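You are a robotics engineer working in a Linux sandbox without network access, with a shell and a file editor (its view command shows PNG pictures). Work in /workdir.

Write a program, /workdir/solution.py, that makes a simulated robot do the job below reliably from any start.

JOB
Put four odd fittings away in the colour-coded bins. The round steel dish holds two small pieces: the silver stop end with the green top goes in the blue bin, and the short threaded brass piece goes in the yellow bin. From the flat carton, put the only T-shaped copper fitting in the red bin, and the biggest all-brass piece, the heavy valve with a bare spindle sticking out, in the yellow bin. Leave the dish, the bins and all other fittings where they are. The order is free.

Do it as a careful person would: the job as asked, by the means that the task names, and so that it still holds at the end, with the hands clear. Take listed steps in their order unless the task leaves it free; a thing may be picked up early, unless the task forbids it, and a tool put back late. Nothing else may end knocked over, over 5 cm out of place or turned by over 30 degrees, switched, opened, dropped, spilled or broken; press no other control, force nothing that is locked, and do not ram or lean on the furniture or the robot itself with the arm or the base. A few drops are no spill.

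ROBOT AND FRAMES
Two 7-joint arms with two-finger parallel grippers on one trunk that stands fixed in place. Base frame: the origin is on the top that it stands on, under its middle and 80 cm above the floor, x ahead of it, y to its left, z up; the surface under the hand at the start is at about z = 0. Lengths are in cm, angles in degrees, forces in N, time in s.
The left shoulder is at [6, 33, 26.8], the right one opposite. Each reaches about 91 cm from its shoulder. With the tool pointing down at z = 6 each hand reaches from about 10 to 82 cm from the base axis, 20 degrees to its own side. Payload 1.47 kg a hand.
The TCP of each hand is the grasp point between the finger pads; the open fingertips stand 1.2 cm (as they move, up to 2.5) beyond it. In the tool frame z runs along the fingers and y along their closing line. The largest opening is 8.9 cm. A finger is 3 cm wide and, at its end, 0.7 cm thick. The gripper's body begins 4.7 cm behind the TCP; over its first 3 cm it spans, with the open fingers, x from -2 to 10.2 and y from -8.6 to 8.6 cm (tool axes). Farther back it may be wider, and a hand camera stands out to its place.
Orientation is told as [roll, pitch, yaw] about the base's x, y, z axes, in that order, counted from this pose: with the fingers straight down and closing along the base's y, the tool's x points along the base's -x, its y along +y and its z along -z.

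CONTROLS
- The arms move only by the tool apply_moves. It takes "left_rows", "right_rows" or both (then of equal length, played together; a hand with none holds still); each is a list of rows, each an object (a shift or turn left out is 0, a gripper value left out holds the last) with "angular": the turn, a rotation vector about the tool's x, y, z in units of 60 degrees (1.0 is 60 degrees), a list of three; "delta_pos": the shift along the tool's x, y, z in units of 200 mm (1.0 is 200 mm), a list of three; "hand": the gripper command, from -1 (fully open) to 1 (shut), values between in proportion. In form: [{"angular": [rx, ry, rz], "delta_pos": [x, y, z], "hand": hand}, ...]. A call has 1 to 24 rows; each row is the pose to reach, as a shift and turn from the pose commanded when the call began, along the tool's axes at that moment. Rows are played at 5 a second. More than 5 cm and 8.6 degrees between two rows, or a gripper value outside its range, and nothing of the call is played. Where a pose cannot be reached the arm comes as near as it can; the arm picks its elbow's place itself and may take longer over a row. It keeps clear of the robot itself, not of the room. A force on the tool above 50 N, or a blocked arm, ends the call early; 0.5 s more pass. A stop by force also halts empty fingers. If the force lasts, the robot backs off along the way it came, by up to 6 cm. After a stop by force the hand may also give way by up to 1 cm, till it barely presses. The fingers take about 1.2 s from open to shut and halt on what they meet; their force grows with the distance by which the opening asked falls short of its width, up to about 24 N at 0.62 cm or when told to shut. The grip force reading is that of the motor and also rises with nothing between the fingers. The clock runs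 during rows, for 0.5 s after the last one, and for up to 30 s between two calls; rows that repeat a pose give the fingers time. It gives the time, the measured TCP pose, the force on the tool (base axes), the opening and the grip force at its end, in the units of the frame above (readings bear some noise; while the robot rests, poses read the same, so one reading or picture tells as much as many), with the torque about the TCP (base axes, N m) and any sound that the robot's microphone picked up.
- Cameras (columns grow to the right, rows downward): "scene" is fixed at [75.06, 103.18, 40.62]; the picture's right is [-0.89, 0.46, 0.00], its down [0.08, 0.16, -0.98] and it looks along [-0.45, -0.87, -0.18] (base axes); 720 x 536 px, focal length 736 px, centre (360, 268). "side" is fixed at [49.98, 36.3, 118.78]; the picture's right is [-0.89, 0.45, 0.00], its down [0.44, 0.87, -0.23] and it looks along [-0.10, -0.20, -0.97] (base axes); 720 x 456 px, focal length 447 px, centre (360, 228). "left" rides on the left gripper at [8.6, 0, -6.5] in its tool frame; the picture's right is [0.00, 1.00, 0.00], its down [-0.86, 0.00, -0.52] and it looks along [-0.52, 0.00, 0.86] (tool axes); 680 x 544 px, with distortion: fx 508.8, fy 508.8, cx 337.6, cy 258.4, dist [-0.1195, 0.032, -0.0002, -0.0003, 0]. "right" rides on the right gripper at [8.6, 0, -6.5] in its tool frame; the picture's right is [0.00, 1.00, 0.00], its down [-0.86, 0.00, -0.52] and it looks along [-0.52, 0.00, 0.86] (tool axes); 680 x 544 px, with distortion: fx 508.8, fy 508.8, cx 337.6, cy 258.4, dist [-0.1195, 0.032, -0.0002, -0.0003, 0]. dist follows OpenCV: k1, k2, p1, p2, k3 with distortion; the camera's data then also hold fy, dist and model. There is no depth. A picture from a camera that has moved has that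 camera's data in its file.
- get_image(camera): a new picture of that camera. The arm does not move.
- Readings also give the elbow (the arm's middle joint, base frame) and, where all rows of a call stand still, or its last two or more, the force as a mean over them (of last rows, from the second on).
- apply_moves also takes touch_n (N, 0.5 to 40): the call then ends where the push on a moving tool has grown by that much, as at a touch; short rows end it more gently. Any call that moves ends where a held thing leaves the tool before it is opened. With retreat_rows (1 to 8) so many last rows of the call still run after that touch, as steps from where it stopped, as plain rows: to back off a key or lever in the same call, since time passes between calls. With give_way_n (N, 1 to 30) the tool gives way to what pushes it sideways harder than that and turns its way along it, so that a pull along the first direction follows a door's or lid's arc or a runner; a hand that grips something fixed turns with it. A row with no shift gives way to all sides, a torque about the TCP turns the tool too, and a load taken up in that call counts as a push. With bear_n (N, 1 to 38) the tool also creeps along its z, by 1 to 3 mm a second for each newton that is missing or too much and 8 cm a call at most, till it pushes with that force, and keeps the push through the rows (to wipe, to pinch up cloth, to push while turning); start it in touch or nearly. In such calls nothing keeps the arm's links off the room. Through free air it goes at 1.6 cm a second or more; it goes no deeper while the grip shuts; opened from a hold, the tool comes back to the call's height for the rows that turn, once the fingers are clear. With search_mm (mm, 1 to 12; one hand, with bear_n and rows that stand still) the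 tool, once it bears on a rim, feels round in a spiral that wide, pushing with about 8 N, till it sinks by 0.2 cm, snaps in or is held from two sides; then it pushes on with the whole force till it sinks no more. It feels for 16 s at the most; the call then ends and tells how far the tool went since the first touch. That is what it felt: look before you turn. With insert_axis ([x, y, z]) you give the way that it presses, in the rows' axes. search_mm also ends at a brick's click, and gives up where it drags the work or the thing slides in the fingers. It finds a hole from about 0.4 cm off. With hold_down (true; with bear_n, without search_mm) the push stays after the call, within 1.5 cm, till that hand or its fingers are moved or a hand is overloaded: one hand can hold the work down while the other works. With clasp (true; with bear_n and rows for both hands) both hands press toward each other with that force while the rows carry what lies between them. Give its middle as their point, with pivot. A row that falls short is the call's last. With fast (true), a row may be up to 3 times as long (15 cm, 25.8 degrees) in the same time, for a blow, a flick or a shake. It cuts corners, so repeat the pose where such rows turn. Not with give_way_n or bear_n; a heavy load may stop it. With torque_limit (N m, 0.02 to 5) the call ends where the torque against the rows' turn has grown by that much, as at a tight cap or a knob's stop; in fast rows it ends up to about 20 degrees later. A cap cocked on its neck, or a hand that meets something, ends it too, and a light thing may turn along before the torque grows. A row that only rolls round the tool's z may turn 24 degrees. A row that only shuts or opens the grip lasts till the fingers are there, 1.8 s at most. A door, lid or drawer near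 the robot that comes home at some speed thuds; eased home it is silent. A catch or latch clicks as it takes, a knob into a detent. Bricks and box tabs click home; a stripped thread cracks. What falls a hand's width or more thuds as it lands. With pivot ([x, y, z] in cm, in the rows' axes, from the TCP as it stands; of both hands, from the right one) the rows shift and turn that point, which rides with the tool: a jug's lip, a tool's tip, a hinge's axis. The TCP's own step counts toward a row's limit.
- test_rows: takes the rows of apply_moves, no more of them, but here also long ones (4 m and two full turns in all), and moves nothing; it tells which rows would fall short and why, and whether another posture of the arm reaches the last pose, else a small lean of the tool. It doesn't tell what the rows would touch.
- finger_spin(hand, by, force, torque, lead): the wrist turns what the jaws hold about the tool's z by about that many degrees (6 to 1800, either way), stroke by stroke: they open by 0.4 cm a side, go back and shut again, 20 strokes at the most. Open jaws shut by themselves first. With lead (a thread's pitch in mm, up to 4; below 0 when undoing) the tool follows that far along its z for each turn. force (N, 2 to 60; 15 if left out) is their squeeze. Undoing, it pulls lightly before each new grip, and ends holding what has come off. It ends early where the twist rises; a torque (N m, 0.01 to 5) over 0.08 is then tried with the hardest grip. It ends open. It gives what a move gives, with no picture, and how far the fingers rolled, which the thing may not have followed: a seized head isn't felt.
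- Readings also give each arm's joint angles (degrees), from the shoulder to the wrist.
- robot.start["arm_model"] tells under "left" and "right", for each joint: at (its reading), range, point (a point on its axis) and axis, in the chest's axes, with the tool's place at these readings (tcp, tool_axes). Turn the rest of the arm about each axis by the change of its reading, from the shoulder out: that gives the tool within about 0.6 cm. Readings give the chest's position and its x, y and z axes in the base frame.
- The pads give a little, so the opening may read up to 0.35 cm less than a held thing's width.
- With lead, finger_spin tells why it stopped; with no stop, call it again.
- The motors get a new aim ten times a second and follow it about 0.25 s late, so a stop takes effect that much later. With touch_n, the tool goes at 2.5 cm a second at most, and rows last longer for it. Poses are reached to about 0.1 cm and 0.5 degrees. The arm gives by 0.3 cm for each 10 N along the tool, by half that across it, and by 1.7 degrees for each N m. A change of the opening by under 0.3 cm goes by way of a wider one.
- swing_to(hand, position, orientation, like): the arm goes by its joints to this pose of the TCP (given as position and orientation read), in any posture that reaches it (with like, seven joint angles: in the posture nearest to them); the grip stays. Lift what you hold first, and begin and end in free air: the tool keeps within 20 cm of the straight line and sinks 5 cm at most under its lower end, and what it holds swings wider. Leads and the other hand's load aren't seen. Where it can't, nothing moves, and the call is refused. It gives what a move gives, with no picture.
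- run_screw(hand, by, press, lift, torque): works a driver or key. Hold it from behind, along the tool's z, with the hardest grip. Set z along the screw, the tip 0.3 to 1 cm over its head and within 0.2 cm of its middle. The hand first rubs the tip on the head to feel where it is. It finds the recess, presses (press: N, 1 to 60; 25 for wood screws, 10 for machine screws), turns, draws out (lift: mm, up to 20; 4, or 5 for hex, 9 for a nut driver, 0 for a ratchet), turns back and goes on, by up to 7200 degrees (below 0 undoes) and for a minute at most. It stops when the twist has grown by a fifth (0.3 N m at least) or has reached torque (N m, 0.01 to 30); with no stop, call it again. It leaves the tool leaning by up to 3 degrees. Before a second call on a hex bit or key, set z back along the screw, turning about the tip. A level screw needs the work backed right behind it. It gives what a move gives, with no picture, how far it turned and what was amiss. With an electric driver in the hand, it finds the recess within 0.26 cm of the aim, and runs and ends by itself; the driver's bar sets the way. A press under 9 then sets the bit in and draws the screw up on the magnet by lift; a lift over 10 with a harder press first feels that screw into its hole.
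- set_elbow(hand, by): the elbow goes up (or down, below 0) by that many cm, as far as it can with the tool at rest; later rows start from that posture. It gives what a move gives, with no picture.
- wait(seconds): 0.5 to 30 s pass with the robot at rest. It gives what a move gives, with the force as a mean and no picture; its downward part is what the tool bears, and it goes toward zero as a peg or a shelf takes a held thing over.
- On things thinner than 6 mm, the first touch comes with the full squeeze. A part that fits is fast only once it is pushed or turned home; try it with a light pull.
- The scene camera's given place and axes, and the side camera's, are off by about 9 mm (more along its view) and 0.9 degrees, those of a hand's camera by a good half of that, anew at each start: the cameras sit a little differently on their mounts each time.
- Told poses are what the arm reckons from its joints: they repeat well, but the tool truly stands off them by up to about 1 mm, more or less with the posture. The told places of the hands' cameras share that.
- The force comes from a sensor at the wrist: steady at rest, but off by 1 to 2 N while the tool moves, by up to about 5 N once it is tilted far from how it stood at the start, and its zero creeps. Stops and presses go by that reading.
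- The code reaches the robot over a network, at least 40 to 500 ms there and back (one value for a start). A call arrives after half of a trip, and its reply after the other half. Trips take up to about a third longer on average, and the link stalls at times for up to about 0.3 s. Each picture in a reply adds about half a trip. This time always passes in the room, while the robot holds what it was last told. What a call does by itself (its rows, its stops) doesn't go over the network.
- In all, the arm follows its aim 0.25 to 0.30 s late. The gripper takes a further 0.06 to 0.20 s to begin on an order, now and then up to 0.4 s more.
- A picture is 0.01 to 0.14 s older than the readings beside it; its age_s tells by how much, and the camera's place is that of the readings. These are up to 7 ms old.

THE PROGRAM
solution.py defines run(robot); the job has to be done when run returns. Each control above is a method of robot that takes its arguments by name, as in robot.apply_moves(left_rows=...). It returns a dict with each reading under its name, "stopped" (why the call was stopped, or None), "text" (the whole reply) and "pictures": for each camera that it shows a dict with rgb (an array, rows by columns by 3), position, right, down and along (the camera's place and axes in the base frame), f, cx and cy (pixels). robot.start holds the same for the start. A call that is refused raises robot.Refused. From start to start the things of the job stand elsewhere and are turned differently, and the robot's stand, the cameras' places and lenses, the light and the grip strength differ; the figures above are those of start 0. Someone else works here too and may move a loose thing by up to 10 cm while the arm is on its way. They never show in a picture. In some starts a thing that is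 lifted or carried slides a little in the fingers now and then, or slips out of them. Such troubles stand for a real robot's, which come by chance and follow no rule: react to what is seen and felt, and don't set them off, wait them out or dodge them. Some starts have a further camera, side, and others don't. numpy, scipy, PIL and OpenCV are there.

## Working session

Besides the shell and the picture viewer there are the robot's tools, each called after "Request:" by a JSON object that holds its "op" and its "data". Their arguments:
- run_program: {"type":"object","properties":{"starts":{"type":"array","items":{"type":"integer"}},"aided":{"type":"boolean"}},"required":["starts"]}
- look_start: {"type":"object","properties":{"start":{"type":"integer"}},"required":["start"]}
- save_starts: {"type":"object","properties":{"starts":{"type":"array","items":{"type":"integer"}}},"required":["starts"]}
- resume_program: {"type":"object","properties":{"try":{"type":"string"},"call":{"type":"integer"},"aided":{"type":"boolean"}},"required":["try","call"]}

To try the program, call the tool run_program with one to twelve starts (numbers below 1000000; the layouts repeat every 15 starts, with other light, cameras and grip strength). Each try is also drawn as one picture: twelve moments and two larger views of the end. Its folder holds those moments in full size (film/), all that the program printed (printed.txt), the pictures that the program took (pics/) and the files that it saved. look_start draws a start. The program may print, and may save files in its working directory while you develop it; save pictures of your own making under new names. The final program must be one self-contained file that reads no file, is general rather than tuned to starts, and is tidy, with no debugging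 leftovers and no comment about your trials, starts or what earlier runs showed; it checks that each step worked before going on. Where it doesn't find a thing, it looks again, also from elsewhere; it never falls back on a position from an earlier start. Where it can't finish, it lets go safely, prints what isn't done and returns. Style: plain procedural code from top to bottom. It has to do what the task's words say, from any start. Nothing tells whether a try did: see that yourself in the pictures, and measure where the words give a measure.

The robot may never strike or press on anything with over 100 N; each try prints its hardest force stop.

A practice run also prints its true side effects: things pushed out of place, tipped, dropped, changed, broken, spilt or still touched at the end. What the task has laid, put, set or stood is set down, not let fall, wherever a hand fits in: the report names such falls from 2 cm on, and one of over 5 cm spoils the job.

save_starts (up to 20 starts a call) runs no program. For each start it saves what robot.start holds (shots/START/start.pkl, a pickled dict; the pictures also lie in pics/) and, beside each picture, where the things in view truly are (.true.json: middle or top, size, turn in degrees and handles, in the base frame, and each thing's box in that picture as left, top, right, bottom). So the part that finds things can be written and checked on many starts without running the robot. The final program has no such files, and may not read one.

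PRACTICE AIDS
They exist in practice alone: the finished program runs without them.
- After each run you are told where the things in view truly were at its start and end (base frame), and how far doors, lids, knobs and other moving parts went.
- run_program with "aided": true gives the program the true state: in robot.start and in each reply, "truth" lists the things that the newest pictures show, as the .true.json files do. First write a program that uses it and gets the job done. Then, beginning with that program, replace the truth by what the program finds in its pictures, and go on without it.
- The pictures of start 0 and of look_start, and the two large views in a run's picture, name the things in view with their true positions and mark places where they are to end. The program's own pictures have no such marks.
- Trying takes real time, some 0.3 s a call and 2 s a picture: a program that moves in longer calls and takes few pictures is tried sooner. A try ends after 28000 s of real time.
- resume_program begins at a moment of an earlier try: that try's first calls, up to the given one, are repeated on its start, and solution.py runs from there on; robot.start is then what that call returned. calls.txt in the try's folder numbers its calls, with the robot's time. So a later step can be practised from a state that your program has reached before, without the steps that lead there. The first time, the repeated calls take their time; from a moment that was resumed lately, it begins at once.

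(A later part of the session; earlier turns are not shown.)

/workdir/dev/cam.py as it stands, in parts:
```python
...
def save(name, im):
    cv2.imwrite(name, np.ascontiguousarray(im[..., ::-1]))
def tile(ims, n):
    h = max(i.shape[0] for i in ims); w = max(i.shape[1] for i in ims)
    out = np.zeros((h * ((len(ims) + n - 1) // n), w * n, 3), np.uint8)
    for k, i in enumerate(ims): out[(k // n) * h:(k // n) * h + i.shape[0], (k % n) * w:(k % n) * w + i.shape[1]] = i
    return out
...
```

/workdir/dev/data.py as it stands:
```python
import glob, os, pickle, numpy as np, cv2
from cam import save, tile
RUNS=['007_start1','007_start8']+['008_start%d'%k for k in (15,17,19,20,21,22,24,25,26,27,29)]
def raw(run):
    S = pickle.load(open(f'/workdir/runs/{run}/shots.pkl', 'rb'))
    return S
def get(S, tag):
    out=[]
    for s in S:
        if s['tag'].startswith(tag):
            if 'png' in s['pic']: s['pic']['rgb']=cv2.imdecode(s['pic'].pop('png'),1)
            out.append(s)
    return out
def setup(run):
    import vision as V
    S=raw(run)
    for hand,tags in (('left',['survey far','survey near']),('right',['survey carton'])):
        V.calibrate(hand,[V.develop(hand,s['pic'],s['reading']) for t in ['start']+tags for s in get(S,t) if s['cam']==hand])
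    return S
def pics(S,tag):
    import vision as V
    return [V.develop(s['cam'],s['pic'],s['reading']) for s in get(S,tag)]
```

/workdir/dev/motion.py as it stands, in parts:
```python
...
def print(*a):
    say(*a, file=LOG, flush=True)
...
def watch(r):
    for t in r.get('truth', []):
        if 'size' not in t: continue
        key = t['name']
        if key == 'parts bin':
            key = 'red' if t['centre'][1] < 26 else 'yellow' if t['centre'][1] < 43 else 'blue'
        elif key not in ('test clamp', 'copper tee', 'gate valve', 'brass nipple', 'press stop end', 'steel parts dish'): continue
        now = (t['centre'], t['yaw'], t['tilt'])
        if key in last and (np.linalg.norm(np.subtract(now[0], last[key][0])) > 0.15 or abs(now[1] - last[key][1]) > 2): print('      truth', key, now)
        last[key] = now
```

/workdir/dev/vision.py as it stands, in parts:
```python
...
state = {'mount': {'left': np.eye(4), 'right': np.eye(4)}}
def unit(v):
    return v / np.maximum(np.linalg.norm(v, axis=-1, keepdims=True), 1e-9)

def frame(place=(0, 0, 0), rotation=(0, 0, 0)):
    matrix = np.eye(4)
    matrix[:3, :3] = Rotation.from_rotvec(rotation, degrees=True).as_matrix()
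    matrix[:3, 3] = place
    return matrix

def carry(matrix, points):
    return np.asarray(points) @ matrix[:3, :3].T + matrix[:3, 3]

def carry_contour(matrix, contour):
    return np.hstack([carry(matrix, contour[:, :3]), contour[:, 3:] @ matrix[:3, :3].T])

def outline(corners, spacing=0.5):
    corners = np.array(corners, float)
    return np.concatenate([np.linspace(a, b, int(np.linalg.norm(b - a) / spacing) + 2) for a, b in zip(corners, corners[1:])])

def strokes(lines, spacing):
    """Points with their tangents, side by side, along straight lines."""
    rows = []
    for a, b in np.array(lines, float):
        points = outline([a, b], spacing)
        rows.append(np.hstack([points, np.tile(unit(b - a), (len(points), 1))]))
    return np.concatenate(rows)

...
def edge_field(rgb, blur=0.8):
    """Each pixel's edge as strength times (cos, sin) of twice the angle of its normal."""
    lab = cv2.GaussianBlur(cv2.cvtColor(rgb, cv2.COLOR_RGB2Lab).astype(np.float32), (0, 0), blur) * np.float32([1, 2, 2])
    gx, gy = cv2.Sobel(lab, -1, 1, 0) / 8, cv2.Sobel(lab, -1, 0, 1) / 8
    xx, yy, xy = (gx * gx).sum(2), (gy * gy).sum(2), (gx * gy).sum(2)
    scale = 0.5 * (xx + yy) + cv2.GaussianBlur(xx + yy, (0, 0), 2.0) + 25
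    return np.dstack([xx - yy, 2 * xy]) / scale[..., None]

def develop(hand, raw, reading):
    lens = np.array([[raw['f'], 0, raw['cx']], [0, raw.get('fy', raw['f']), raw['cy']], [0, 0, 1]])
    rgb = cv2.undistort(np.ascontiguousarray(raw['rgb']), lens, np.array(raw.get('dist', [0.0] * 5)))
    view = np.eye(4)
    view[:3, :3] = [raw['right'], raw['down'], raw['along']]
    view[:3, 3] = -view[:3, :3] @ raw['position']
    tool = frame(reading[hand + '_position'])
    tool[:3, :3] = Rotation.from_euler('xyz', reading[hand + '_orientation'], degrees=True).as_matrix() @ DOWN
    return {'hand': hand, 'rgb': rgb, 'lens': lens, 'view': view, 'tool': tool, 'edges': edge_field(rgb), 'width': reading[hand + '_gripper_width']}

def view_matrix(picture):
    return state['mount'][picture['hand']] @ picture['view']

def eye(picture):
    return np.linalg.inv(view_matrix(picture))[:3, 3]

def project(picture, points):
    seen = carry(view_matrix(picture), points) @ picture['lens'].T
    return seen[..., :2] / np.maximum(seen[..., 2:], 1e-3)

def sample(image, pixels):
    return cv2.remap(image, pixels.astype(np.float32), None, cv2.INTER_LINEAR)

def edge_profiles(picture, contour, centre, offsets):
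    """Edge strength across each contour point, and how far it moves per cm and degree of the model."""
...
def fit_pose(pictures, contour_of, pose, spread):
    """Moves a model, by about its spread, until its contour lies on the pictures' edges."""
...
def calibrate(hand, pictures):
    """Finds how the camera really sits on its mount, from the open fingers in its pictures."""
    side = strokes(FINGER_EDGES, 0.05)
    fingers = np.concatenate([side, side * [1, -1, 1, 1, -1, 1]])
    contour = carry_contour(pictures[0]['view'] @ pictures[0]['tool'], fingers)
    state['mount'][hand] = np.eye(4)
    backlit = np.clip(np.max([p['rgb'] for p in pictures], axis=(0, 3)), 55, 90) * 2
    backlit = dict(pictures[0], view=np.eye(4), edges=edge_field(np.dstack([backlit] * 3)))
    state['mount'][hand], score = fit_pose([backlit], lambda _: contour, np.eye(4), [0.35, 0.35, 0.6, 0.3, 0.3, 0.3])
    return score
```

View /workdir/dev/v.png

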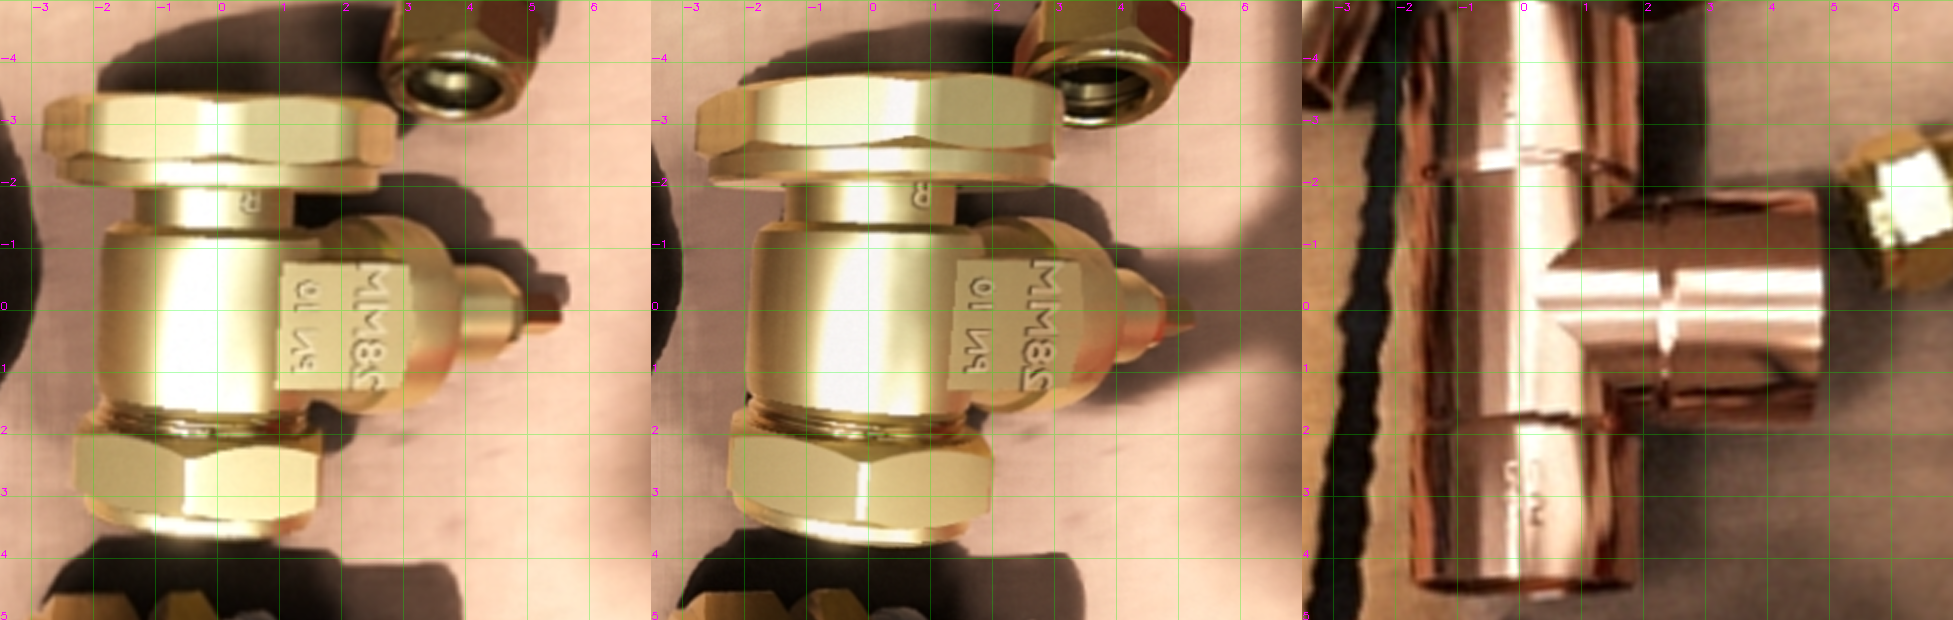

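```bash
cd /workdir/dev; cat > pieces.py <<'E'
from vision import *

# Hue ranges in degrees, with the least saturation that counts.
COLOURS = {'copper': (2, 27, 0.2), 'brass': (33, 62, 0.2), 'green': (115, 185, 0.3),
           'red': (-22, 12, 0.3), 'yellow': (33, 62, 0.5), 'blue': (205, 240, 0.3)}

# A piece is a few cylinders (end, end, radius, colour). Its rests are the ways it can lie (turn, height over the ground).
TEE = {'name': 'copper tee',
       'parts': [((0, -4.45, 0), (0, 4.45, 0), 1.85, 'copper'), ((0, 0, 0), (4.65, 0, 0), 1.85, 'copper')],
       'rests': [((0, 0, 0), 1.85)]}
VALVE = {'name': 'brass valve',
         'parts': [((0, -3.3, 0), (0, -2.0, 0), 2.7, 'brass'), ((0, -2.0, 0), (0, -1.45, 0), 1.25, 'brass'),
                   ((0, -1.45, 0), (0, 1.8, 0), 1.72, 'brass'), ((0, 1.8, 0), (0, 3.2, 0), 2.0, 'brass'),
                   ((0, 0, 0), (3.7, 0, 0), 1.55, 'brass'), ((3.7, 0, 0), (5.3, 0, 0), 0.76, 'brass'),
                   ((5.3, 0, 0), (6.3, 0, 0), 0.33, 'brass')],
         'rests': [((-7, 14, 0), 2.35), ((-173, 0, 21), 2.35)]}
NIPPLE = {'name': 'threaded brass piece',
          'parts': [((0, 0, -1.5), (0, 0, 1.5), 1.0, 'brass'), ((0, 0, -0.3), (0, 0, 0.3), 1.22, 'brass')],
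          'rests': [((90, 0, 0), 1.1), ((0, 0, 0), 1.5)]}
STOP_END = {'name': 'stop end',
            'parts': [((0, 0, -1.65), (0, 0, -0.7), 1.3, 'green'), ((0, 0, -0.7), (0, 0, 1.62), 1.1, None),
                      ((0, 0, 1.5), (0, 0, 1.65), 0.7, 'brass')],
            'rests': [((0, 0, 0), 1.65), ((85, 0, 0), 1.2), ((180, 0, 0), 1.65)]}

def colour_share(rgb, colour):
    low, high, least = COLOURS[colour]
    hsv = cv2.cvtColor(cv2.GaussianBlur(rgb, (0, 0), 0.8).astype(np.float32) + 3, cv2.COLOR_RGB2HSV)
    off = np.abs((hsv[..., 0] - (low + high) / 2 + 180) % 360 - 180) - (high - low) / 2
    return np.clip(0.5 - off / 6, 0, 1) * np.clip(0.5 + (hsv[..., 1] - least) / 0.15, 0, 1)

def inside(parts, points):
    result = np.zeros(points.shape[:-1], bool)
    for a, b, radius, _ in parts:
        axis, offset = np.subtract(b, a), points - a
        length = np.linalg.norm(axis)
        along = offset @ axis / length
        result |= (np.abs(along - length / 2) < length / 2 - 0.01) & ((offset ** 2).sum(-1) - along ** 2 < (radius - 0.01) ** 2)
    return result

def in_sight(parts, points, viewer):
    depths = np.geomspace(0.05, 8, 24)[:, None, None]
    return ~inside(parts, points + depths * unit(viewer - points)).any(0)

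def circle(centre, axis, radius, spacing):
    u, v = np.linalg.svd([axis])[2][1:]
    angles = np.linspace(0, 2 * np.pi, int(2 * np.pi * radius / spacing) + 4, endpoint=False)[:, None]
    return np.hstack([centre + radius * (np.cos(angles) * u + np.sin(angles) * v), np.cos(angles) * v - np.sin(angles) * u])

def piece_contour(parts, viewer, spacing=0.2):
    rows = []
    for a, b, radius, _ in parts:
        axis = unit(np.subtract(b, a))
        rows += [circle(end, axis, radius, spacing) for end in (a, b)]
        toward = viewer - a - (viewer - a) @ axis * axis
        lean = radius / max(np.linalg.norm(toward), radius)
        for side in (-1, 1) if lean < 0.5 else ():
            out = radius * (lean * unit(toward) + side * np.sqrt(1 - lean ** 2) * np.cross(axis, unit(toward)))
            rows.append(strokes([(a + out, b + out)], spacing))
    rows = np.concatenate(rows)
    across = np.abs((unit(viewer - rows[:, :3]) * rows[:, 3:]).sum(1)) < 0.8
    return rows[across & in_sight(parts, rows[:, :3], viewer)]

def surface(parts, spacing=0.4):
    return np.concatenate([circle(centre, np.subtract(b, a), radius, spacing)[:, :3]
                           for a, b, radius, _ in parts for centre in outline([a, b], spacing)])

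def ground_view(picture, centre, reach, cell):
    """The picture laid on the level plane through centre: x along the columns, y along the rows."""
    steps = np.arange(-reach, reach, cell)
    grid = np.dstack([*np.meshgrid(steps, steps), np.zeros((len(steps),) * 2)]) + centre
    return grid, project(picture, grid)

def stamp(points, values, half, cell, blur):
    image = np.zeros((2 * half + 1, 2 * half + 1, values.shape[1]), np.float32)
    index = np.rint(points[:, :2] / cell).astype(int) + half
    np.add.at(image, (index[:, 1], index[:, 0]), values / max(len(points), 1))
    return cv2.GaussianBlur(image, (0, 0), blur).reshape(image.shape)

def best_places(features, grid, cell, contour, patch, yaws, count):
    """Slides and turns a contour, and a patch of colour, over a ground view; gives the best (score, place, yaw)."""
    half = int(np.linalg.norm(contour[:, :2], axis=1).max() / cell) + 5
    padded = cv2.copyMakeBorder(features, half, half, half, half, cv2.BORDER_CONSTANT)
    best, turned = np.full(grid.shape[:2], -1.0), np.zeros(grid.shape[:2])
    for yaw in yaws:
        spin = frame(rotation=(0, 0, yaw))
        line = carry_contour(spin, contour)
        double = 2 * np.arctan2(line[:, 4], line[:, 3])
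        template = np.dstack([stamp(line, -np.stack([np.cos(double), np.sin(double)], 1), half, cell, 1.0),
                              stamp(carry(spin, patch), np.ones((len(patch), 1)), half, cell, 1.0)])
        score = cv2.matchTemplate(padded, template, cv2.TM_CCORR)
        turned[score > best] = yaw
        best = np.maximum(best, score)
    peaks = np.argwhere(best == ndimage.maximum_filter(best, half // 2 * 2 + 1))
    found = [(best[r, c], grid[r, c], turned[r, c]) for r, c in peaks]
    return sorted(found, key=lambda f: -f[0])[:count]

def colour_match(piece, pose, pictures):
    shares = []
    for colour in {part[3] for part in piece['parts']} - {None}:
        points = surface([part for part in piece['parts'] if part[3] == colour], 0.2)
        seen = []
        for picture in pictures:
            shown = points[in_sight(piece['parts'], points, carry(np.linalg.inv(pose), eye(picture)))]
            if len(shown):
                seen.append(sample(colour_share(picture['rgb'], colour), project(picture, carry(pose, shown))[None]).mean())
        shares.append(np.mean(seen) if seen else 0.5)
    return min(shares)

def fit_piece(piece, pictures, pose, spread):
    pose, edges = fit_pose(pictures, lambda viewer: piece_contour(piece['parts'], viewer), pose, spread)
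    return pose, edges, colour_match(piece, pose, pictures)

def search_piece(piece, pictures, centre, reach, grounds, count=5):
    points = surface(piece['parts'], 0.2)
    cell = 0.022 * np.ptp(points, axis=0).max()
    cell = max(cell, 0.09)
    colour = piece['parts'][0][3]
    guesses = []
    for rotation, height in piece['rests']:
        rest = frame(rotation=rotation)
        viewer = 1000 * rest[2, :3]
        contour = carry_contour(rest, piece_contour(piece['parts'], viewer, 0.1))
        tinted = surface([part for part in piece['parts'] if part[3] == colour], 0.2)
        patch = carry(rest, tinted[in_sight(piece['parts'], tinted, viewer)])
        round_from_above = abs(rest[2, 2]) > 0.99 and len({part[:2][1][:2] for part in piece['parts']}) == 1
        for ground in grounds:
            grid, pixels = ground_view(pictures[0], [centre[0], centre[1], ground + height], reach, cell)
            rgb = sample(pictures[0]['rgb'], pixels)
            features = np.dstack([edge_field(rgb), 0.3 * colour_share(rgb, colour)]).astype(np.float32)
            for score, place, yaw in best_places(features, grid, cell, contour, patch, [0] if round_from_above else range(0, 360, 8), count):
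                guesses.append((score, frame(place, (0, 0, yaw)) @ rest))
    guesses.sort(key=lambda g: -g[0])
    return [(score, *fit_piece(piece, pictures, pose, [0.3, 0.3, 0.8, 3, 3, 4])) for score, pose in guesses[:count]]
E
cat > t_piece.py <<'E'
import sys,time
from data import *
from pieces import *
def truepos(s,name):
    c,yaw,_=s['truth'][name]; T=frame(c,(0,0,yaw))
    return carry(T,{'gate valve':(-1.62,0,0.4),'copper tee':(-1.4,0,0)}.get(name,(0,0,0))),yaw
M={'copper tee':TEE,'gate valve':VALVE,'brass nipple':NIPPLE,'press stop end':STOP_END}
def draw(p,piece,pose,half=7,size=300):
    c=carry_contour(pose,piece_contour(piece['parts'],carry(np.linalg.inv(pose),eye(p)),0.1))
    uv=project(p,c[:,:3]); m=project(p,pose[:3,3]); s=size/2/(half*p['lens'][0,0]/np.linalg.norm(eye(p)-pose[:3,3]))
    A=np.array([[s,0,size/2-s*m[0]],[0,s,size/2-s*m[1]]]); im=cv2.warpAffine(p['rgb'],A,(size,size),flags=cv2.INTER_CUBIC)
    for u,v in uv@A[:,:2].T+A[:,2]: cv2.circle(im,(int(round(u)),int(round(v))),0,(0,255,255),-1)
    return im
if __name__=='__main__':
  ims=[]
  for run in RUNS[2:6]:
    S=setup(run)
    for name,piece in M.items():
        s=get(S,name+' close0')[0]; P=pics(S,name+' close'); c,yaw=truepos(s,name)
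        t=time.time(); F=search_piece(piece,P,c,12 if name in('copper tee','gate valve') else 6,[4.5] if c[2]>5 else [1.4])
        F.sort(key=lambda f:-f[2])
        print(run[4:],name[-6:],round(time.time()-t,1),np.round(F[0][1][:3,3]-c,2),np.round(Rotation.from_matrix(F[0][1][:3,:3]).as_euler('xyz',degrees=True)),[(round(float(f[0]),2),round(f[2],2),round(float(f[3]),2),round(float(np.linalg.norm(f[1][:3,3]-c)),1)) for f in F[:3]])
        ims.append(draw(P[0],piece,F[0][1],7 if c[2]>5 else 3,440))
  save('v.png',tile(ims[:8],4))
E
python t_piece.py
```

```text
start15 er tee 1.8 [ 0.05  0.08 -0.12] [-1. -0. 84.] [(0.49, 0.41, 0.82, 0.2), (0.47, 0.22, 0.82, 6.1), (0.46, 0.21, 0.69, 8.6)]
start15  valve 3.7 [-0.14  0.34  0.12] [180.  15.  96.] [(0.35, 0.25, 0.49, 0.4), (0.37, 0.19, 0.47, 0.5), (0.27, 0.16, 0.26, 6.3)]
start15 nipple 1.6 [0.56 5.08 0.13] [-0.  5.  0.] [(0.43, 0.39, 0.1, 5.1), (0.46, 0.35, 0.75, 0.4), (0.36, 0.24, 0.26, 5.4)]
start15 op end 1.9 [ 0.36 -0.09 -0.08] [-0. -0. -0.] [(0.53, 0.51, 0.0, 0.4), (0.57, 0.41, 0.05, 0.5), (0.27, 0.27, 0.0, 3.0)]
start17 er tee 1.8 [ 0.02 -0.   -0.1 ] [-1. -1. 84.] [(0.49, 0.45, 0.84, 0.1), (0.47, 0.22, 0.69, 8.7), (0.45, 0.21, 0.77, 4.8)]
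start17  valve 4.4 [-0.29  0.3   0.25] [-5. 14. 96.] [(0.38, 0.29, 0.51, 0.5), (0.35, 0.24, 0.49, 0.5), (0.28, 0.15, 0.3, 6.3)]
start17 nipple 1.1 [0.41 4.99 0.34] [-0.  4.  0.] [(0.43, 0.38, 0.07, 5.0), (0.44, 0.36, 0.72, 0.3), (0.4, 0.22, 0.4, 1.0)]
start17 op end 1.4 [ 0.24 -0.15  0.13] [-1.  0. -0.] [(0.54, 0.52, 0.0, 0.3), (0.58, 0.4, 0.13, 0.4), (0.28, 0.27, 0.0, 2.7)]
start19 er tee 1.8 [ 0.1   0.   -0.09] [-1. -1. 84.] [(0.49, 0.47, 0.81, 0.1), (0.41, 0.14, 0.51, 12.0), (0.41, 0.13, 0.63, 5.7)]
start19  valve 3.3 [-0.63  0.66  0.22] [-175.   14.   99.] [(0.35, 0.23, 0.52, 0.9), (0.38, 0.19, 0.51, 1.1), (0.28, 0.14, 0.21, 6.1)]
start19 nipple 1.1 [-0.18  5.11  1.34] [ 2.  9. -0.] [(0.41, 0.45, 0.04, 5.3), (0.45, 0.36, 0.71, 0.2), (0.4, 0.21, 0.38, 0.7)]
start19 op end 1.2 [-0.01 -0.2   0.07] [-0. -0. -0.] [(0.54, 0.52, 0.0, 0.2), (0.59, 0.4, 0.16, 0.3), (0.29, 0.27, 0.0, 2.6)]
start20 er tee 1.7 [ 0.05  0.08 -0.11] [-1. -1. 84.] [(0.49, 0.42, 0.89, 0.1), (0.47, 0.21, 0.76, 8.7), (0.5, 0.2, 0.91, 5.9)]
start20  valve 3.3 [-0.13  0.4   0.26] [-178.   16.   97.] [(0.33, 0.23, 0.43, 0.5), (0.35, 0.18, 0.42, 0.7), (0.25, 0.15, 0.23, 6.6)]
start20 nipple 1.1 [0.4  4.83 0.29] [-1.  5. -0.] [(0.47, 0.38, 0.09, 4.9), (0.45, 0.37, 0.7, 0.5), (0.37, 0.2, 0.3, 4.8)]
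start20 op end 1.4 [ 0.2  -0.29 -0.07] [-0. -0. -0.] [(0.53, 0.51, 0.0, 0.4), (0.55, 0.39, 0.09, 0.4), (0.3, 0.2, 0.0, 6.1)]
```

View /workdir/dev/v.png

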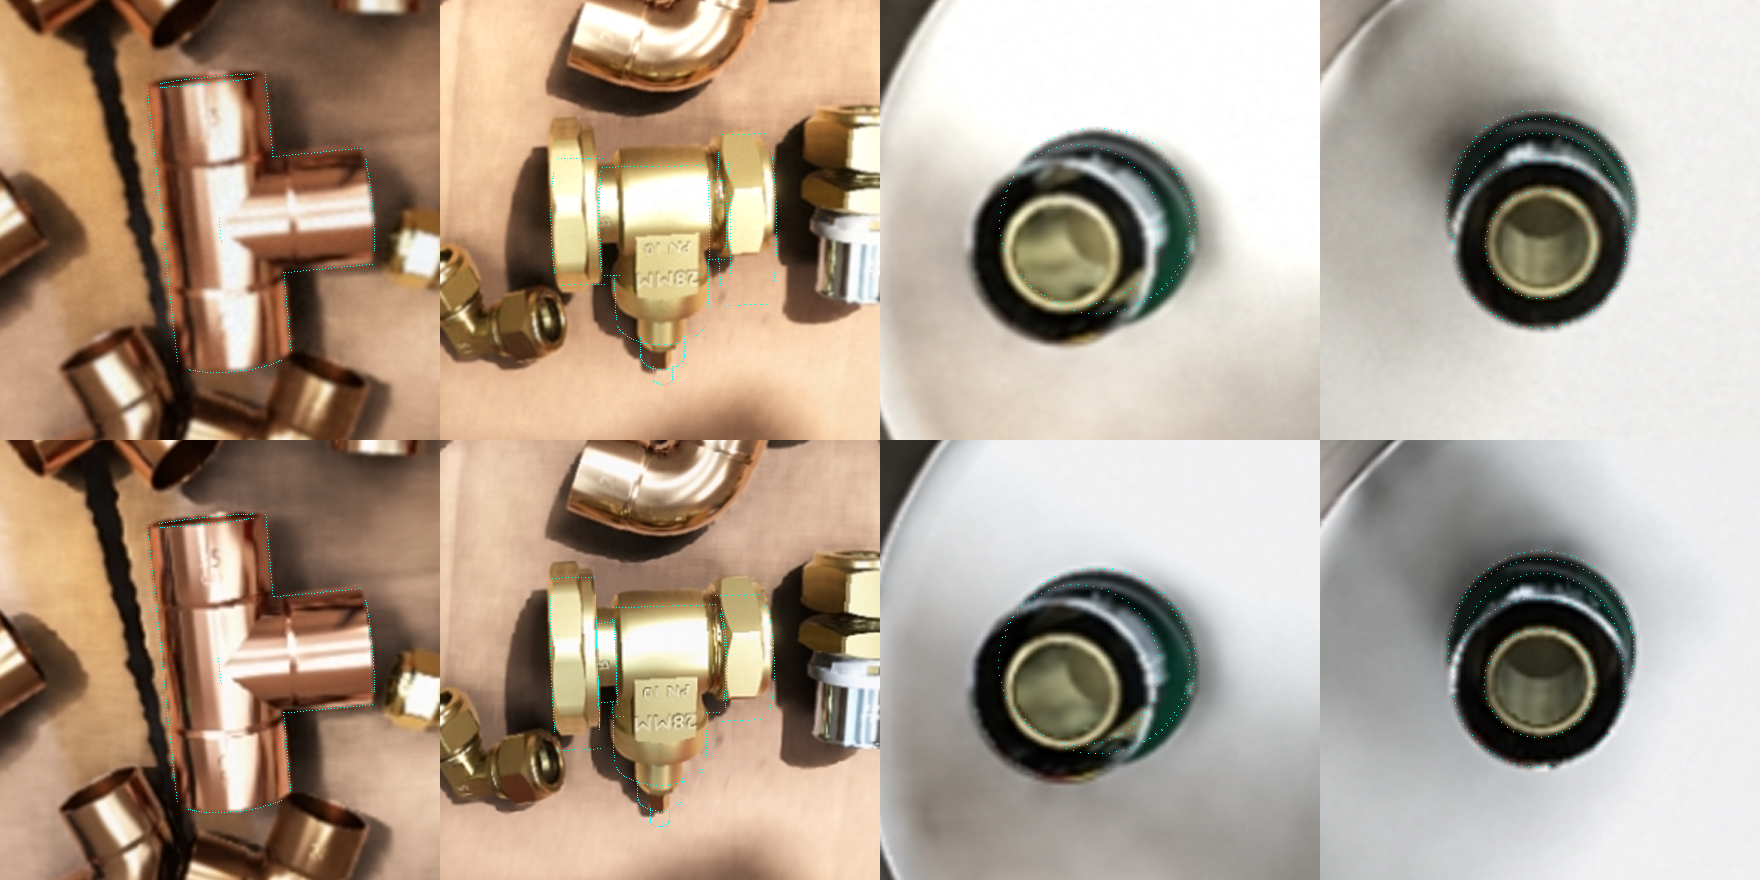

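```bash
cd /workdir/dev; cat > t_tune.py <<'E'
from t_piece import *
import vision as V
data=[]
for run in RUNS[2:8]:
    S=setup(run)
    s=get(S,'gate valve close0')[0]; P=pics(S,'gate valve close')+pics(S,'gate valve hover'); c,yaw=truepos(s,'gate valve')
    data.append([dict(state['mount']),P,frame(c,(0,0,yaw))@frame((-0.12,0.12,0))@frame(rotation=(0,14,0))@frame(rotation=(-7,0,0))])
    d=np.array([ (p['view']@p['tool'])[:3,3] for p in pics(S,'survey far')+P]); print(np.round(np.ptp(d,axis=0),3))
def parts(v):
    return [((0,v[0],0),(0,v[1],0),v[2],'brass'),((0,v[1],0),(0,v[3],0),v[4],'brass'),((0,v[3],0),(0,v[5],0),v[6],'brass'),((0,v[5],0),(0,v[7],0),v[8],'brass'),
      ((0,v[16],0),(v[9],v[16],0),v[10],'brass'),((v[9],v[16],0),(v[11],v[16],0),v[12],'brass'),((v[11],v[16],0),(v[13],v[16],0),v[14],'brass'),((0,v[7],0),(0,v[15],0),v[17],'brass')]
v=np.array([-3.3,-2.0,2.75,-1.45,1.25,1.8,1.72,3.0,2.0,3.5,1.55,5.3,0.76,6.3,0.33,3.25,0,1.65])
off=np.arange(-8,8.1,0.5)
def score(v):
    tot=0
    for m,P,T in data:
        state['mount']=m
        for p in (P[0],P[3]):
            c=carry_contour(T,piece_contour(parts(v),carry(np.linalg.inv(T),eye(p))))
            pr,_=edge_profiles(p,c,T[:3,3],off); tot+=(pr*np.exp(-0.5*(off/1.5)**2)).max(1).mean()
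    return tot/len(data)/2
for it in range(3):
    for d in data:
        state['mount']=d[0]; d[2],sc=fit_pose(d[1],lambda e:piece_contour(parts(v),e),d[2],[0.1,0.1,0.2,2,2,1])
        if it==2: print(np.round(d[2][:3,3],2),np.round(Rotation.from_matrix(d[2][:3,:3]).as_euler('xyz',degrees=True),1),round(sc,2))
    for k in range(len(v)):
        ds=np.array([0,-0.16,-0.08,-0.04,0.04,0.08,0.16]); sc=[score(v+d*np.eye(len(v))[k]) for d in ds]; v[k]+=ds[np.argmax(sc)]
    print(np.round(v,2),round(max(sc),3))
ims=[]
for m,P,T in data[:2]:
    state['mount']=m; ims+=[draw(P[0],{'parts':parts(v)},T,6,480),draw(P[3],{'parts':parts(v)},T,6,480)]
save('v.png',tile(ims,4))
E
python t_tune.py
```

```text
[0.321 0.251 0.091]
[0.281 0.294 0.096]
[0.23  0.31  0.049]
[0.138 0.403 0.111]
[0.295 0.224 0.142]
[0.186 0.335 0.123]
[-3.3  -2.04  2.75 -1.29  1.25  1.8   1.72  3.16  1.92  3.54  1.55  5.22
  0.8   6.38  0.17  3.25  0.    1.69] 0.569
[-3.34 -2.04  2.71 -1.29  1.25  1.8   1.72  3.16  1.92  3.54  1.59  5.22
  0.8   6.54  0.17  3.25  0.    1.69] 0.578
[51.16 -4.92  7.06] [-6.1 15.4 95.6] 0.45
[51.07 -4.82  7.  ] [-6.1 14.8 95.6] 0.45
[45.81 -4.56  6.95] [-6.  15.4 95.4] 0.44
[51.22 -4.82  7.04] [-6.3 15.1 95.7] 0.45
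[51.06 -4.42  6.94] [-5.7 15.3 95.7] 0.44
[51.37 -4.46  6.91] [-6.  15.3 95.9] 0.45
[-3.34 -2.04  2.71 -1.29  1.25  1.8   1.68  3.16  1.92  3.54  1.59  5.22
  0.8   6.58  0.21  3.25  0.    1.69] 0.585
```

View /workdir/dev/v.png

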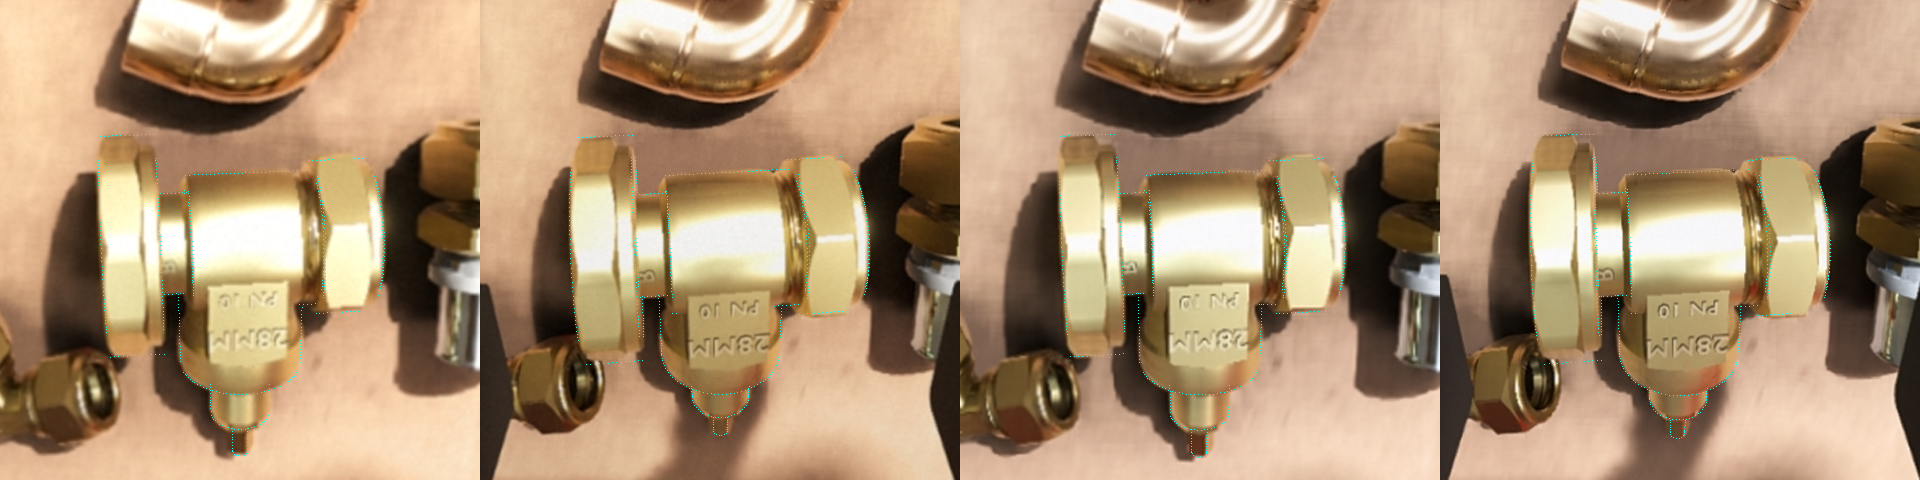

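```bash
cd /workdir/dev; python - <<'E'
s=open('pieces.py').read()
a=s.index("VALVE = {"); b=s.index("NIPPLE = {")
s=s[:a]+'''VALVE = {'name': 'brass valve',
         'parts': [((0, -3.33, 0), (0, -2.04, 0), 2.72, 'brass'), ((0, -2.04, 0), (0, -1.3, 0), 1.25, 'brass'),
                   ((0, -1.3, 0), (0, 1.8, 0), 1.7, 'brass'), ((0, 1.8, 0), (0, 3.2, 0), 1.92, 'brass'),
                   ((0, 0, 0), (3.55, 0, 0), 1.58, 'brass'), ((3.55, 0, 0), (5.25, 0, 0), 0.8, 'brass'),
                   ((5.25, 0, 0), (6.5, 0, 0), 0.28, 'brass')],
         'rests': [((-6, 15, 0), 2.45), ((186, 15, 0), 2.45)]}
'''+s[b:]
open('pieces.py','w').write(s)
s=open('vision.py').read()
s=s.replace("""def frame(place=(0, 0, 0), rotation=(0, 0, 0)):
    matrix = np.eye(4)
    matrix[:3, :3] = Rotation.from_rotvec(rotation, degrees=True).as_matrix()""","""def frame(place=(0, 0, 0), rotation=(0, 0, 0)):
    matrix = np.eye(4)
    matrix[:3, :3] = Rotation.from_euler('xyz', rotation, degrees=True).as_matrix()""")
open('vision.py','w').write(s)
E
cat > t_err.py <<'E'
from t_piece import *
def truepose(s,name):
    c,yaw=truepos(s,name)
    if name=='gate valve': return frame(c,(0,0,yaw))@frame((-0.08,0,0.07),(-6,15,0))
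    if name=='brass nipple': return frame(c,(90,0,90))
    return frame(c,(0,0,yaw))
if __name__=='__main__':
  for run in RUNS[2:]:
    S=setup(run); line=run[9:]
    for name,piece in M.items():
        line+=' | '
        for tag in (' close0',' close2',' hover'):
            L=get(S,name+tag)
            if not L: continue
            s=L[0]; P=pics(S,name+tag)[:1]; T=truepose(s,name)
            F,e,c=fit_piece(piece,P,T,[0.2,0.2,0,0,0,2]); d=F[:3,3]-T[:3,3]; y=P[0]['tool'][:3,1]; x=np.cross(y,[0,0,-1])
            line+='%5.2f %5.2f, '%(d@x,d@y)
    print(line)
E
python t_err.py
```

```text
15 |  0.07  0.07,  0.02  0.07, -0.03  0.08,  |  0.21  0.13,  0.20  0.16,  0.19  0.13,  |  0.28  0.29,  0.32  0.27,  0.30  0.21,  |  0.22  0.33,  0.22  0.29,  0.19  0.32, 
17 |  0.03 -0.03,  0.00  0.01, -0.02  0.05,  |  0.09  0.23,  0.09  0.21,  0.11  0.21,  |  0.09  0.28,  0.09  0.28,  0.12  0.29,  |  0.06  0.28,  0.00  0.27,  0.04  0.28, 
19 | -0.06  0.01, -0.07  0.02, -0.04  0.01,  | -0.17  0.46, -0.19  0.43, -0.08  0.44,  | -0.18  0.10, -0.19  0.11, -0.12  0.14,  | -0.15  0.13, -0.18  0.13, -0.14  0.17, 
20 |  0.03  0.05, -0.01  0.08,  0.01  0.08,  |  0.11  0.06,  0.10  0.05,  0.08  0.06,  |  0.01  0.44,  0.02  0.45,  0.11  0.43,  | -0.06  0.34, -0.03  0.35, -0.00  0.37, 
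21 |  0.11  0.07,  0.02  0.13, -0.03  0.14,  | -0.27  0.17, -0.24  0.16, -0.29  0.18,  | -0.21 -0.17, -0.16 -0.17, -0.20 -0.10,  | -0.08 -0.18, -0.10 -0.22, -0.07 -0.22, 
22 | -0.08 -0.01, -0.05  0.00,  0.02  0.03,  | -0.19 -0.11, -0.17 -0.11, -0.20 -0.13,  |  0.20 -0.26,  0.22 -0.24,  0.17 -0.29,  |  0.27 -0.23,  0.27 -0.21,  0.28 -0.24, 
24 | -0.12  0.08, -0.11  0.11, -0.07  0.06,  | -0.21 -0.01, -0.19 -0.02, -0.19 -0.02,  |  0.04 -0.39,  0.11 -0.37, -0.02 -0.36,  |  0.11 -0.33,  0.14 -0.34,  0.12 -0.29, 
25 |  0.09  0.11,  0.03  0.08,  0.01  0.03,  |  0.16  0.12,  0.15  0.11,  0.15  0.09,  |  0.22  0.26,  0.23  0.24,  0.25  0.14,  |  0.13  0.26,  0.16  0.25,  0.18  0.26, 
26 | -0.18  0.08, -0.16  0.06, -0.10  0.03,  |  0.12  0.06,  0.15  0.04,  0.14  0.03,  |  0.25  0.24,  0.22  0.23,  0.26  0.13,  |  0.13  0.29,  0.11  0.27,  0.15  0.24, 
27 |  0.03  0.06,  0.04  0.09,  0.04  0.10,  | -0.03  0.34,  0.00  0.35, -0.01  0.33,  | -0.09  0.23, -0.06  0.23, -0.04  0.25,  | -0.11  0.22, -0.13  0.21, -0.09  0.20, 
29 |  0.14 -0.07,  0.02 -0.01, -0.10  0.04,  | -0.32 -0.26, -0.34 -0.33, -0.33 -0.32,  |  0.16 -0.24,  0.20 -0.26,  0.16 -0.35,  |  0.27 -0.20,  0.31 -0.21,  0.35 -0.25, 
```

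```bash
cd /workdir/dev; python - <<'E'
from t_err import *
for run in RUNS[2:]:
    S=raw(run); line=run[9:]
    for name in ('brass nipple','press stop end'):
        s=get(S,name+' lifted')[0]; p=pics(S,name+' lifted')[0]
        c=np.array(s['truth'][name][0]); y=p['tool'][:3,1]
        line+=' | held piece minus told TCP along y: %5.2f'%((c-p['tool'][:3,3])@y)
    print(line)
E
```

```text
15 | held piece minus told TCP along y:  0.02 | held piece minus told TCP along y:  0.01
17 | held piece minus told TCP along y: -0.04 | held piece minus told TCP along y:  0.04
19 | held piece minus told TCP along y:  0.10 | held piece minus told TCP along y:  0.06
20 | held piece minus told TCP along y: -0.08 | held piece minus told TCP along y:  0.01
21 | held piece minus told TCP along y:  0.02 | held piece minus told TCP along y:  0.05
22 | held piece minus told TCP along y:  0.05 | held piece minus told TCP along y:  0.07
24 | held piece minus told TCP along y: -0.05 | held piece minus told TCP along y: -0.01
25 | held piece minus told TCP along y: -0.01 | held piece minus told TCP along y:  0.01
26 | held piece minus told TCP along y: -0.01 | held piece minus told TCP along y:  0.04
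27 | held piece minus told TCP along y: -0.01 | held piece minus told TCP along y:  0.03
29 | held piece minus told TCP along y:  0.04 | held piece minus told TCP along y:  0.00
```

```bash
cd /workdir/dev; python - <<'E'
from t_err import *
for run in ('008_start20','008_start29'):
    S=raw(run)
    for tag in ('start','survey carton0','survey far0','survey far1','survey near0','brass nipple close0','brass nipple hover','brass nipple lifted','gate valve close0','gate valve hover','copper tee close0','copper tee hover'):
        for s,p in zip(get(S,tag),pics(S,tag)):
            T=np.linalg.inv(p['view']@p['tool'])
            print(run[9:],tag,s['cam'],np.round(T[:3,3],2),np.round(Rotation.from_matrix(T[:3,:3]).as_euler('xyz',degrees=True),1),s['reading'][s['cam']+'_orientation'])
E
```

```text
20 start left [ 8.52 -0.16 -6.56] [-31.1  -0.1  89.9] [0.0, 0.0, 0.0]
20 start right [ 8.62 -0.03 -6.35] [-31.1  -0.1  89.9] [0.0, 0.0, 0.0]
20 survey carton0 right [ 8.57  0.   -6.38] [-31.1  -0.2  89.9] [0.0, 20.2, -30.1]
20 survey far0 left [ 8.51  0.08 -6.61] [-31.2  -0.   89.9] [0.2, 20.0, -89.8]
20 survey far1 left [ 8.49  0.07 -6.61] [-31.1  -0.   90. ] [0.2, 19.9, -89.7]
20 survey near0 left [ 8.56  0.07 -6.6 ] [-31.3  -0.1  89.9] [0.1, 20.0, -89.8]
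20 brass nipple close0 left [ 8.68  0.15 -6.56] [-31.3   0.1  89.9] [-0.1, 20.1, -160.1]
20 brass nipple hover left [ 8.73  0.15 -6.45] [-31.2   0.1  89.9] [0.1, 20.0, 179.9]
20 brass nipple lifted left [ 8.75  0.14 -6.52] [-31.2   0.1  90. ] [0.0, 20.0, 180.0]
20 gate valve close0 left [ 8.81 -0.06 -6.48] [-31.   -0.   89.9] [0.2, 20.2, 96.2]
20 gate valve hover left [ 8.83 -0.01 -6.49] [-31.   0.  90.] [0.1, 19.8, 96.0]
20 copper tee close0 right [ 8.59 -0.01 -6.33] [-31.1  -0.1  90. ] [0.0, 19.8, -11.7]
20 copper tee hover right [ 8.64 -0.   -6.41] [-31.1  -0.1  90. ] [-0.1, 20.4, -5.7]
29 start left [ 8.57  0.16 -6.56] [-31.1  -0.1  90. ] [0.1, 0.1, 0.1]
29 start right [ 8.65  0.   -6.39] [-31.1  -0.1  90. ] [0.0, 0.0, -0.1]
29 survey carton0 right [ 8.57  0.01 -6.38] [-31.1  -0.1  90. ] [-0.2, 20.0, -30.2]
29 survey far0 left [ 8.81  0.05 -6.45] [-31.3  -0.1  90. ] [0.3, 20.2, -90.0]
29 survey far1 left [ 8.78  0.03 -6.48] [-31.2  -0.   90. ] [-0.1, 20.0, -90.2]
29 survey near0 left [ 8.86  0.05 -6.5 ] [-31.2  -0.1  90. ] [-0.1, 20.2, -89.9]
29 brass nipple close0 left [ 8.73 -0.13 -6.53] [-31.3   0.1  90. ] [-0.5, 20.2, -159.7]
29 brass nipple hover left [ 8.72 -0.18 -6.54] [-31.3   0.1  89.9] [-0.3, 20.2, 179.7]
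29 brass nipple lifted left [ 8.69 -0.15 -6.53] [-31.2   0.1  90. ] [-0.4, 19.9, 179.8]
29 gate valve close0 left [ 8.51 -0.02 -6.6 ] [-31.1   0.   90. ] [0.2, 19.9, 96.3]
29 gate valve hover left [ 8.55  0.   -6.59] [-31.    0.   90.1] [0.2, 19.8, 96.3]
29 copper tee close0 right [ 8.58 -0.01 -6.34] [-31.1  -0.1  90.1] [0.2, 19.9, -11.5]
29 copper tee hover right [ 8.58  0.02 -6.43] [-31.2  -0.   90.1] [-0.1, 20.2, -5.8]
```

```bash
cd /workdir/dev; python - <<'E'
s=open('vision.py').read()
s=s.replace("""    return {'hand': hand, 'rgb': rgb, 'lens': lens, 'view': view, 'tool': tool,""","""    return {'hand': hand, 'rgb': rgb, 'lens': lens, 'told mount': view @ tool, 'tool': tool,""")
s=s.replace("return state['mount'][picture['hand']] @ picture['view']","return state['mount'][picture['hand']] @ np.linalg.inv(picture['tool'])")
s=s.replace("contour = carry_contour(pictures[0]['view'] @ pictures[0]['tool'], fingers)","told = pictures[0]['told mount']\n    contour = carry_contour(told, fingers)")
s=s.replace("view=np.eye(4), edges","tool=np.eye(4), edges")
s=s.replace("""    state['mount'][hand], score = fit_pose([backlit], lambda _: contour, np.eye(4), [0.35, 0.35, 0.6, 0.3, 0.3, 0.3])
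""","""    error, score = fit_pose([backlit], lambda _: contour, np.eye(4), [0.35, 0.35, 0.6, 0.3, 0.3, 0.3])
    state['mount'][hand] = error @ told
""")
open('vision.py','w').write(s)
E
python t_err.py
```

```text
15 |  0.14  0.02,  0.04  0.04,  0.06  0.04,  | -0.02  0.14, -0.01  0.15, -0.01  0.20,  |  0.09 -0.05,  0.07 -0.03,  0.03 -0.04,  |  0.05 -0.02,  0.07 -0.02,  0.05  0.01, 
17 | -0.08  0.09,  0.04  0.03, -0.01  0.03,  | -0.11  0.17, -0.13  0.26, -0.11  0.13,  |  0.02 -0.01, -0.04  0.05, -0.03 -0.03,  |  0.01  0.01,  0.01  0.01, -0.02  0.01, 
19 | -0.05  0.02, -0.05  0.03, -0.04  0.01,  | -0.22  0.23, -0.22  0.22, -0.17  0.23,  | -0.02 -0.11,  0.00 -0.10,  0.01 -0.10,  |  0.08 -0.03,  0.03 -0.06,  0.06 -0.02, 
20 |  0.04  0.06,  0.04  0.05,  0.07  0.07,  | -0.19 -0.07, -0.17 -0.11, -0.23 -0.10,  | -0.04  0.07, -0.06  0.07, -0.08  0.02,  |  0.00 -0.00, -0.01 -0.02, -0.05  0.02, 
21 |  0.19  0.08,  0.03  0.10,  0.03  0.08,  | -0.06  0.16, -0.04  0.11, -0.12  0.09,  |  0.08  0.04,  0.04  0.02,  0.04  0.02,  |  0.09  0.01,  0.08  0.03,  0.08  0.00, 
22 | -0.17  0.03, -0.03  0.02,  0.02  0.05,  | -0.14  0.19, -0.14  0.17, -0.10  0.12,  | -0.01  0.04, -0.04  0.07, -0.02  0.05,  |  0.03  0.00,  0.02  0.01, -0.01 -0.01, 
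24 | -0.13  0.11, -0.10  0.09, -0.04  0.08,  |  0.02  0.21,  0.01  0.14, -0.08  0.12,  |  0.03  0.01,  0.05  0.02,  0.03 -0.04,  |  0.06 -0.01,  0.03  0.04,  0.00  0.00, 
25 |  0.09  0.10,  0.13  0.08,  0.05  0.02,  | -0.11  0.18, -0.11  0.21, -0.10  0.17,  | -0.02  0.03, -0.01  0.04, -0.01  0.07,  | -0.04  0.01, -0.12  0.00, -0.02 -0.00, 
26 | -0.23  0.10, -0.11  0.05, -0.07  0.05,  | -0.15  0.14, -0.13  0.15, -0.14  0.16,  |  0.03  0.02, -0.03  0.01, -0.01  0.02,  | -0.02  0.04, -0.04  0.04, -0.05  0.03, 
27 |  0.07  0.04,  0.06  0.07,  0.03  0.16,  | -0.18  0.17, -0.12  0.15, -0.12  0.16,  |  0.01  0.01,  0.02  0.04,  0.02 -0.04,  |  0.04  0.02,  0.07  0.05,  0.01 -0.01, 
29 |  0.13  0.01,  0.05  0.05,  0.00  0.03,  | -0.29 -0.12, -0.32 -0.10, -0.33 -0.17,  |  0.06 -0.02,  0.05 -0.01,  0.05 -0.08,  |  0.09  0.02,  0.13 -0.01,  0.11 -0.01, 
```

```bash
cd /workdir/dev; cat > t_col.py <<'E'
from t_err import *
def hs(p,uv):
    rgb=cv2.GaussianBlur(p['rgb'],(0,0),0.8).astype(np.float32)+3
    return sample(cv2.cvtColor(rgb,cv2.COLOR_RGB2HSV),uv[None])[0]
for run in RUNS[2:]:
    S=setup(run); line=run[9:]
    for name,piece in M.items():
        s=get(S,name+' close0')[0]; p=pics(S,name+' close0')[0]; T=truepose(s,name)
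        part=[q for q in piece['parts'] if q[3]==piece['parts'][0][3]]
        pts=surface(part,0.1); pts=pts[in_sight(piece['parts'],pts,carry(np.linalg.inv(T),eye(p)))]
        h=hs(p,project(p,carry(T,pts)))
        line+=' | H%s S%s V%s'%(np.percentile(h[:,0],[15,50,85]).astype(int),(100*np.percentile(h[:,1],[15,50,85])).astype(int),int(np.median(h[:,2])))
    p=pics(S,'gate valve close0')[0]; T=truepose(get(S,'gate valve close0')[0],'gate valve')
    h=hs(p,project(p,carry(T,outline([(8,-5,-2.4),(8,5,-2.4)],0.1)))); line+=' | carton %d %d'%(np.median(h[:,0]),100*np.median(h[:,1]))
    print(line)
E
python t_col.py
```

```text
15 | H[18 21 28] S[14 56 65] V152 | H[28 36 48] S[23 46 59] V198 | H[35 40 44] S[11 36 57] V165 | H[ 59  87 129] S[ 5  8 12] V66 | carton 28 33
17 | H[18 20 27] S[18 51 62] V157 | H[27 36 48] S[23 38 54] V182 | H[37 42 48] S[10 33 54] V130 | H[106 155 172] S[ 1  5 13] V72 | carton 24 28
19 | H[19 22 28] S[26 55 64] V143 | H[25 36 46] S[32 43 57] V134 | H[37 43 77] S[ 4 35 55] V128 | H[144 165 179] S[ 5 11 19] V55 | carton 23 37
20 | H[17 20 26] S[26 56 65] V135 | H[24 33 44] S[29 42 58] V190 | H[33 37 40] S[12 38 57] V133 | H[ 30  47 133] S[4 7 9] V82 | carton 23 31
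21 | H[17 20 26] S[18 53 64] V142 | H[26 34 45] S[26 43 56] V194 | H[33 37 40] S[13 32 54] V153 | H[ 64 124 154] S[ 4  7 11] V65 | carton 22 32
22 | H[17 19 24] S[32 57 67] V122 | H[24 33 43] S[27 41 56] V179 | H[28 35 38] S[10 35 54] V135 | H[ 12  78 183] S[2 4 7] V69 | carton 22 31
24 | H[16 19 27] S[23 54 65] V186 | H[25 33 43] S[27 43 57] V187 | H[32 37 40] S[13 34 57] V132 | H[ 66 139 168] S[ 3  8 16] V62 | carton 21 29
25 | H[18 20 25] S[29 57 65] V128 | H[29 38 53] S[25 39 53] V164 | H[39 47 70] S[ 7 29 52] V133 | H[140 166 176] S[ 4  5 13] V102 | carton 27 29
26 | H[17 20 25] S[25 50 60] V132 | H[26 37 49] S[25 37 51] V175 | H[38 46 62] S[ 9 31 50] V132 | H[166 178 190] S[ 3  5 24] V77 | carton 22 25
27 | H[17 20 25] S[25 48 59] V133 | H[25 37 48] S[27 37 52] V138 | H[38 44 67] S[ 7 31 51] V108 | H[175 182 199] S[ 8 12 23] V70 | carton 20 28
29 | H[15 17 20] S[31 51 61] V108 | H[18 32 44] S[28 38 53] V190 | H[31 35 39] S[13 35 53] V144 | H[ 74 164 178] S[ 2  8 24] V54 | carton 19 28
```

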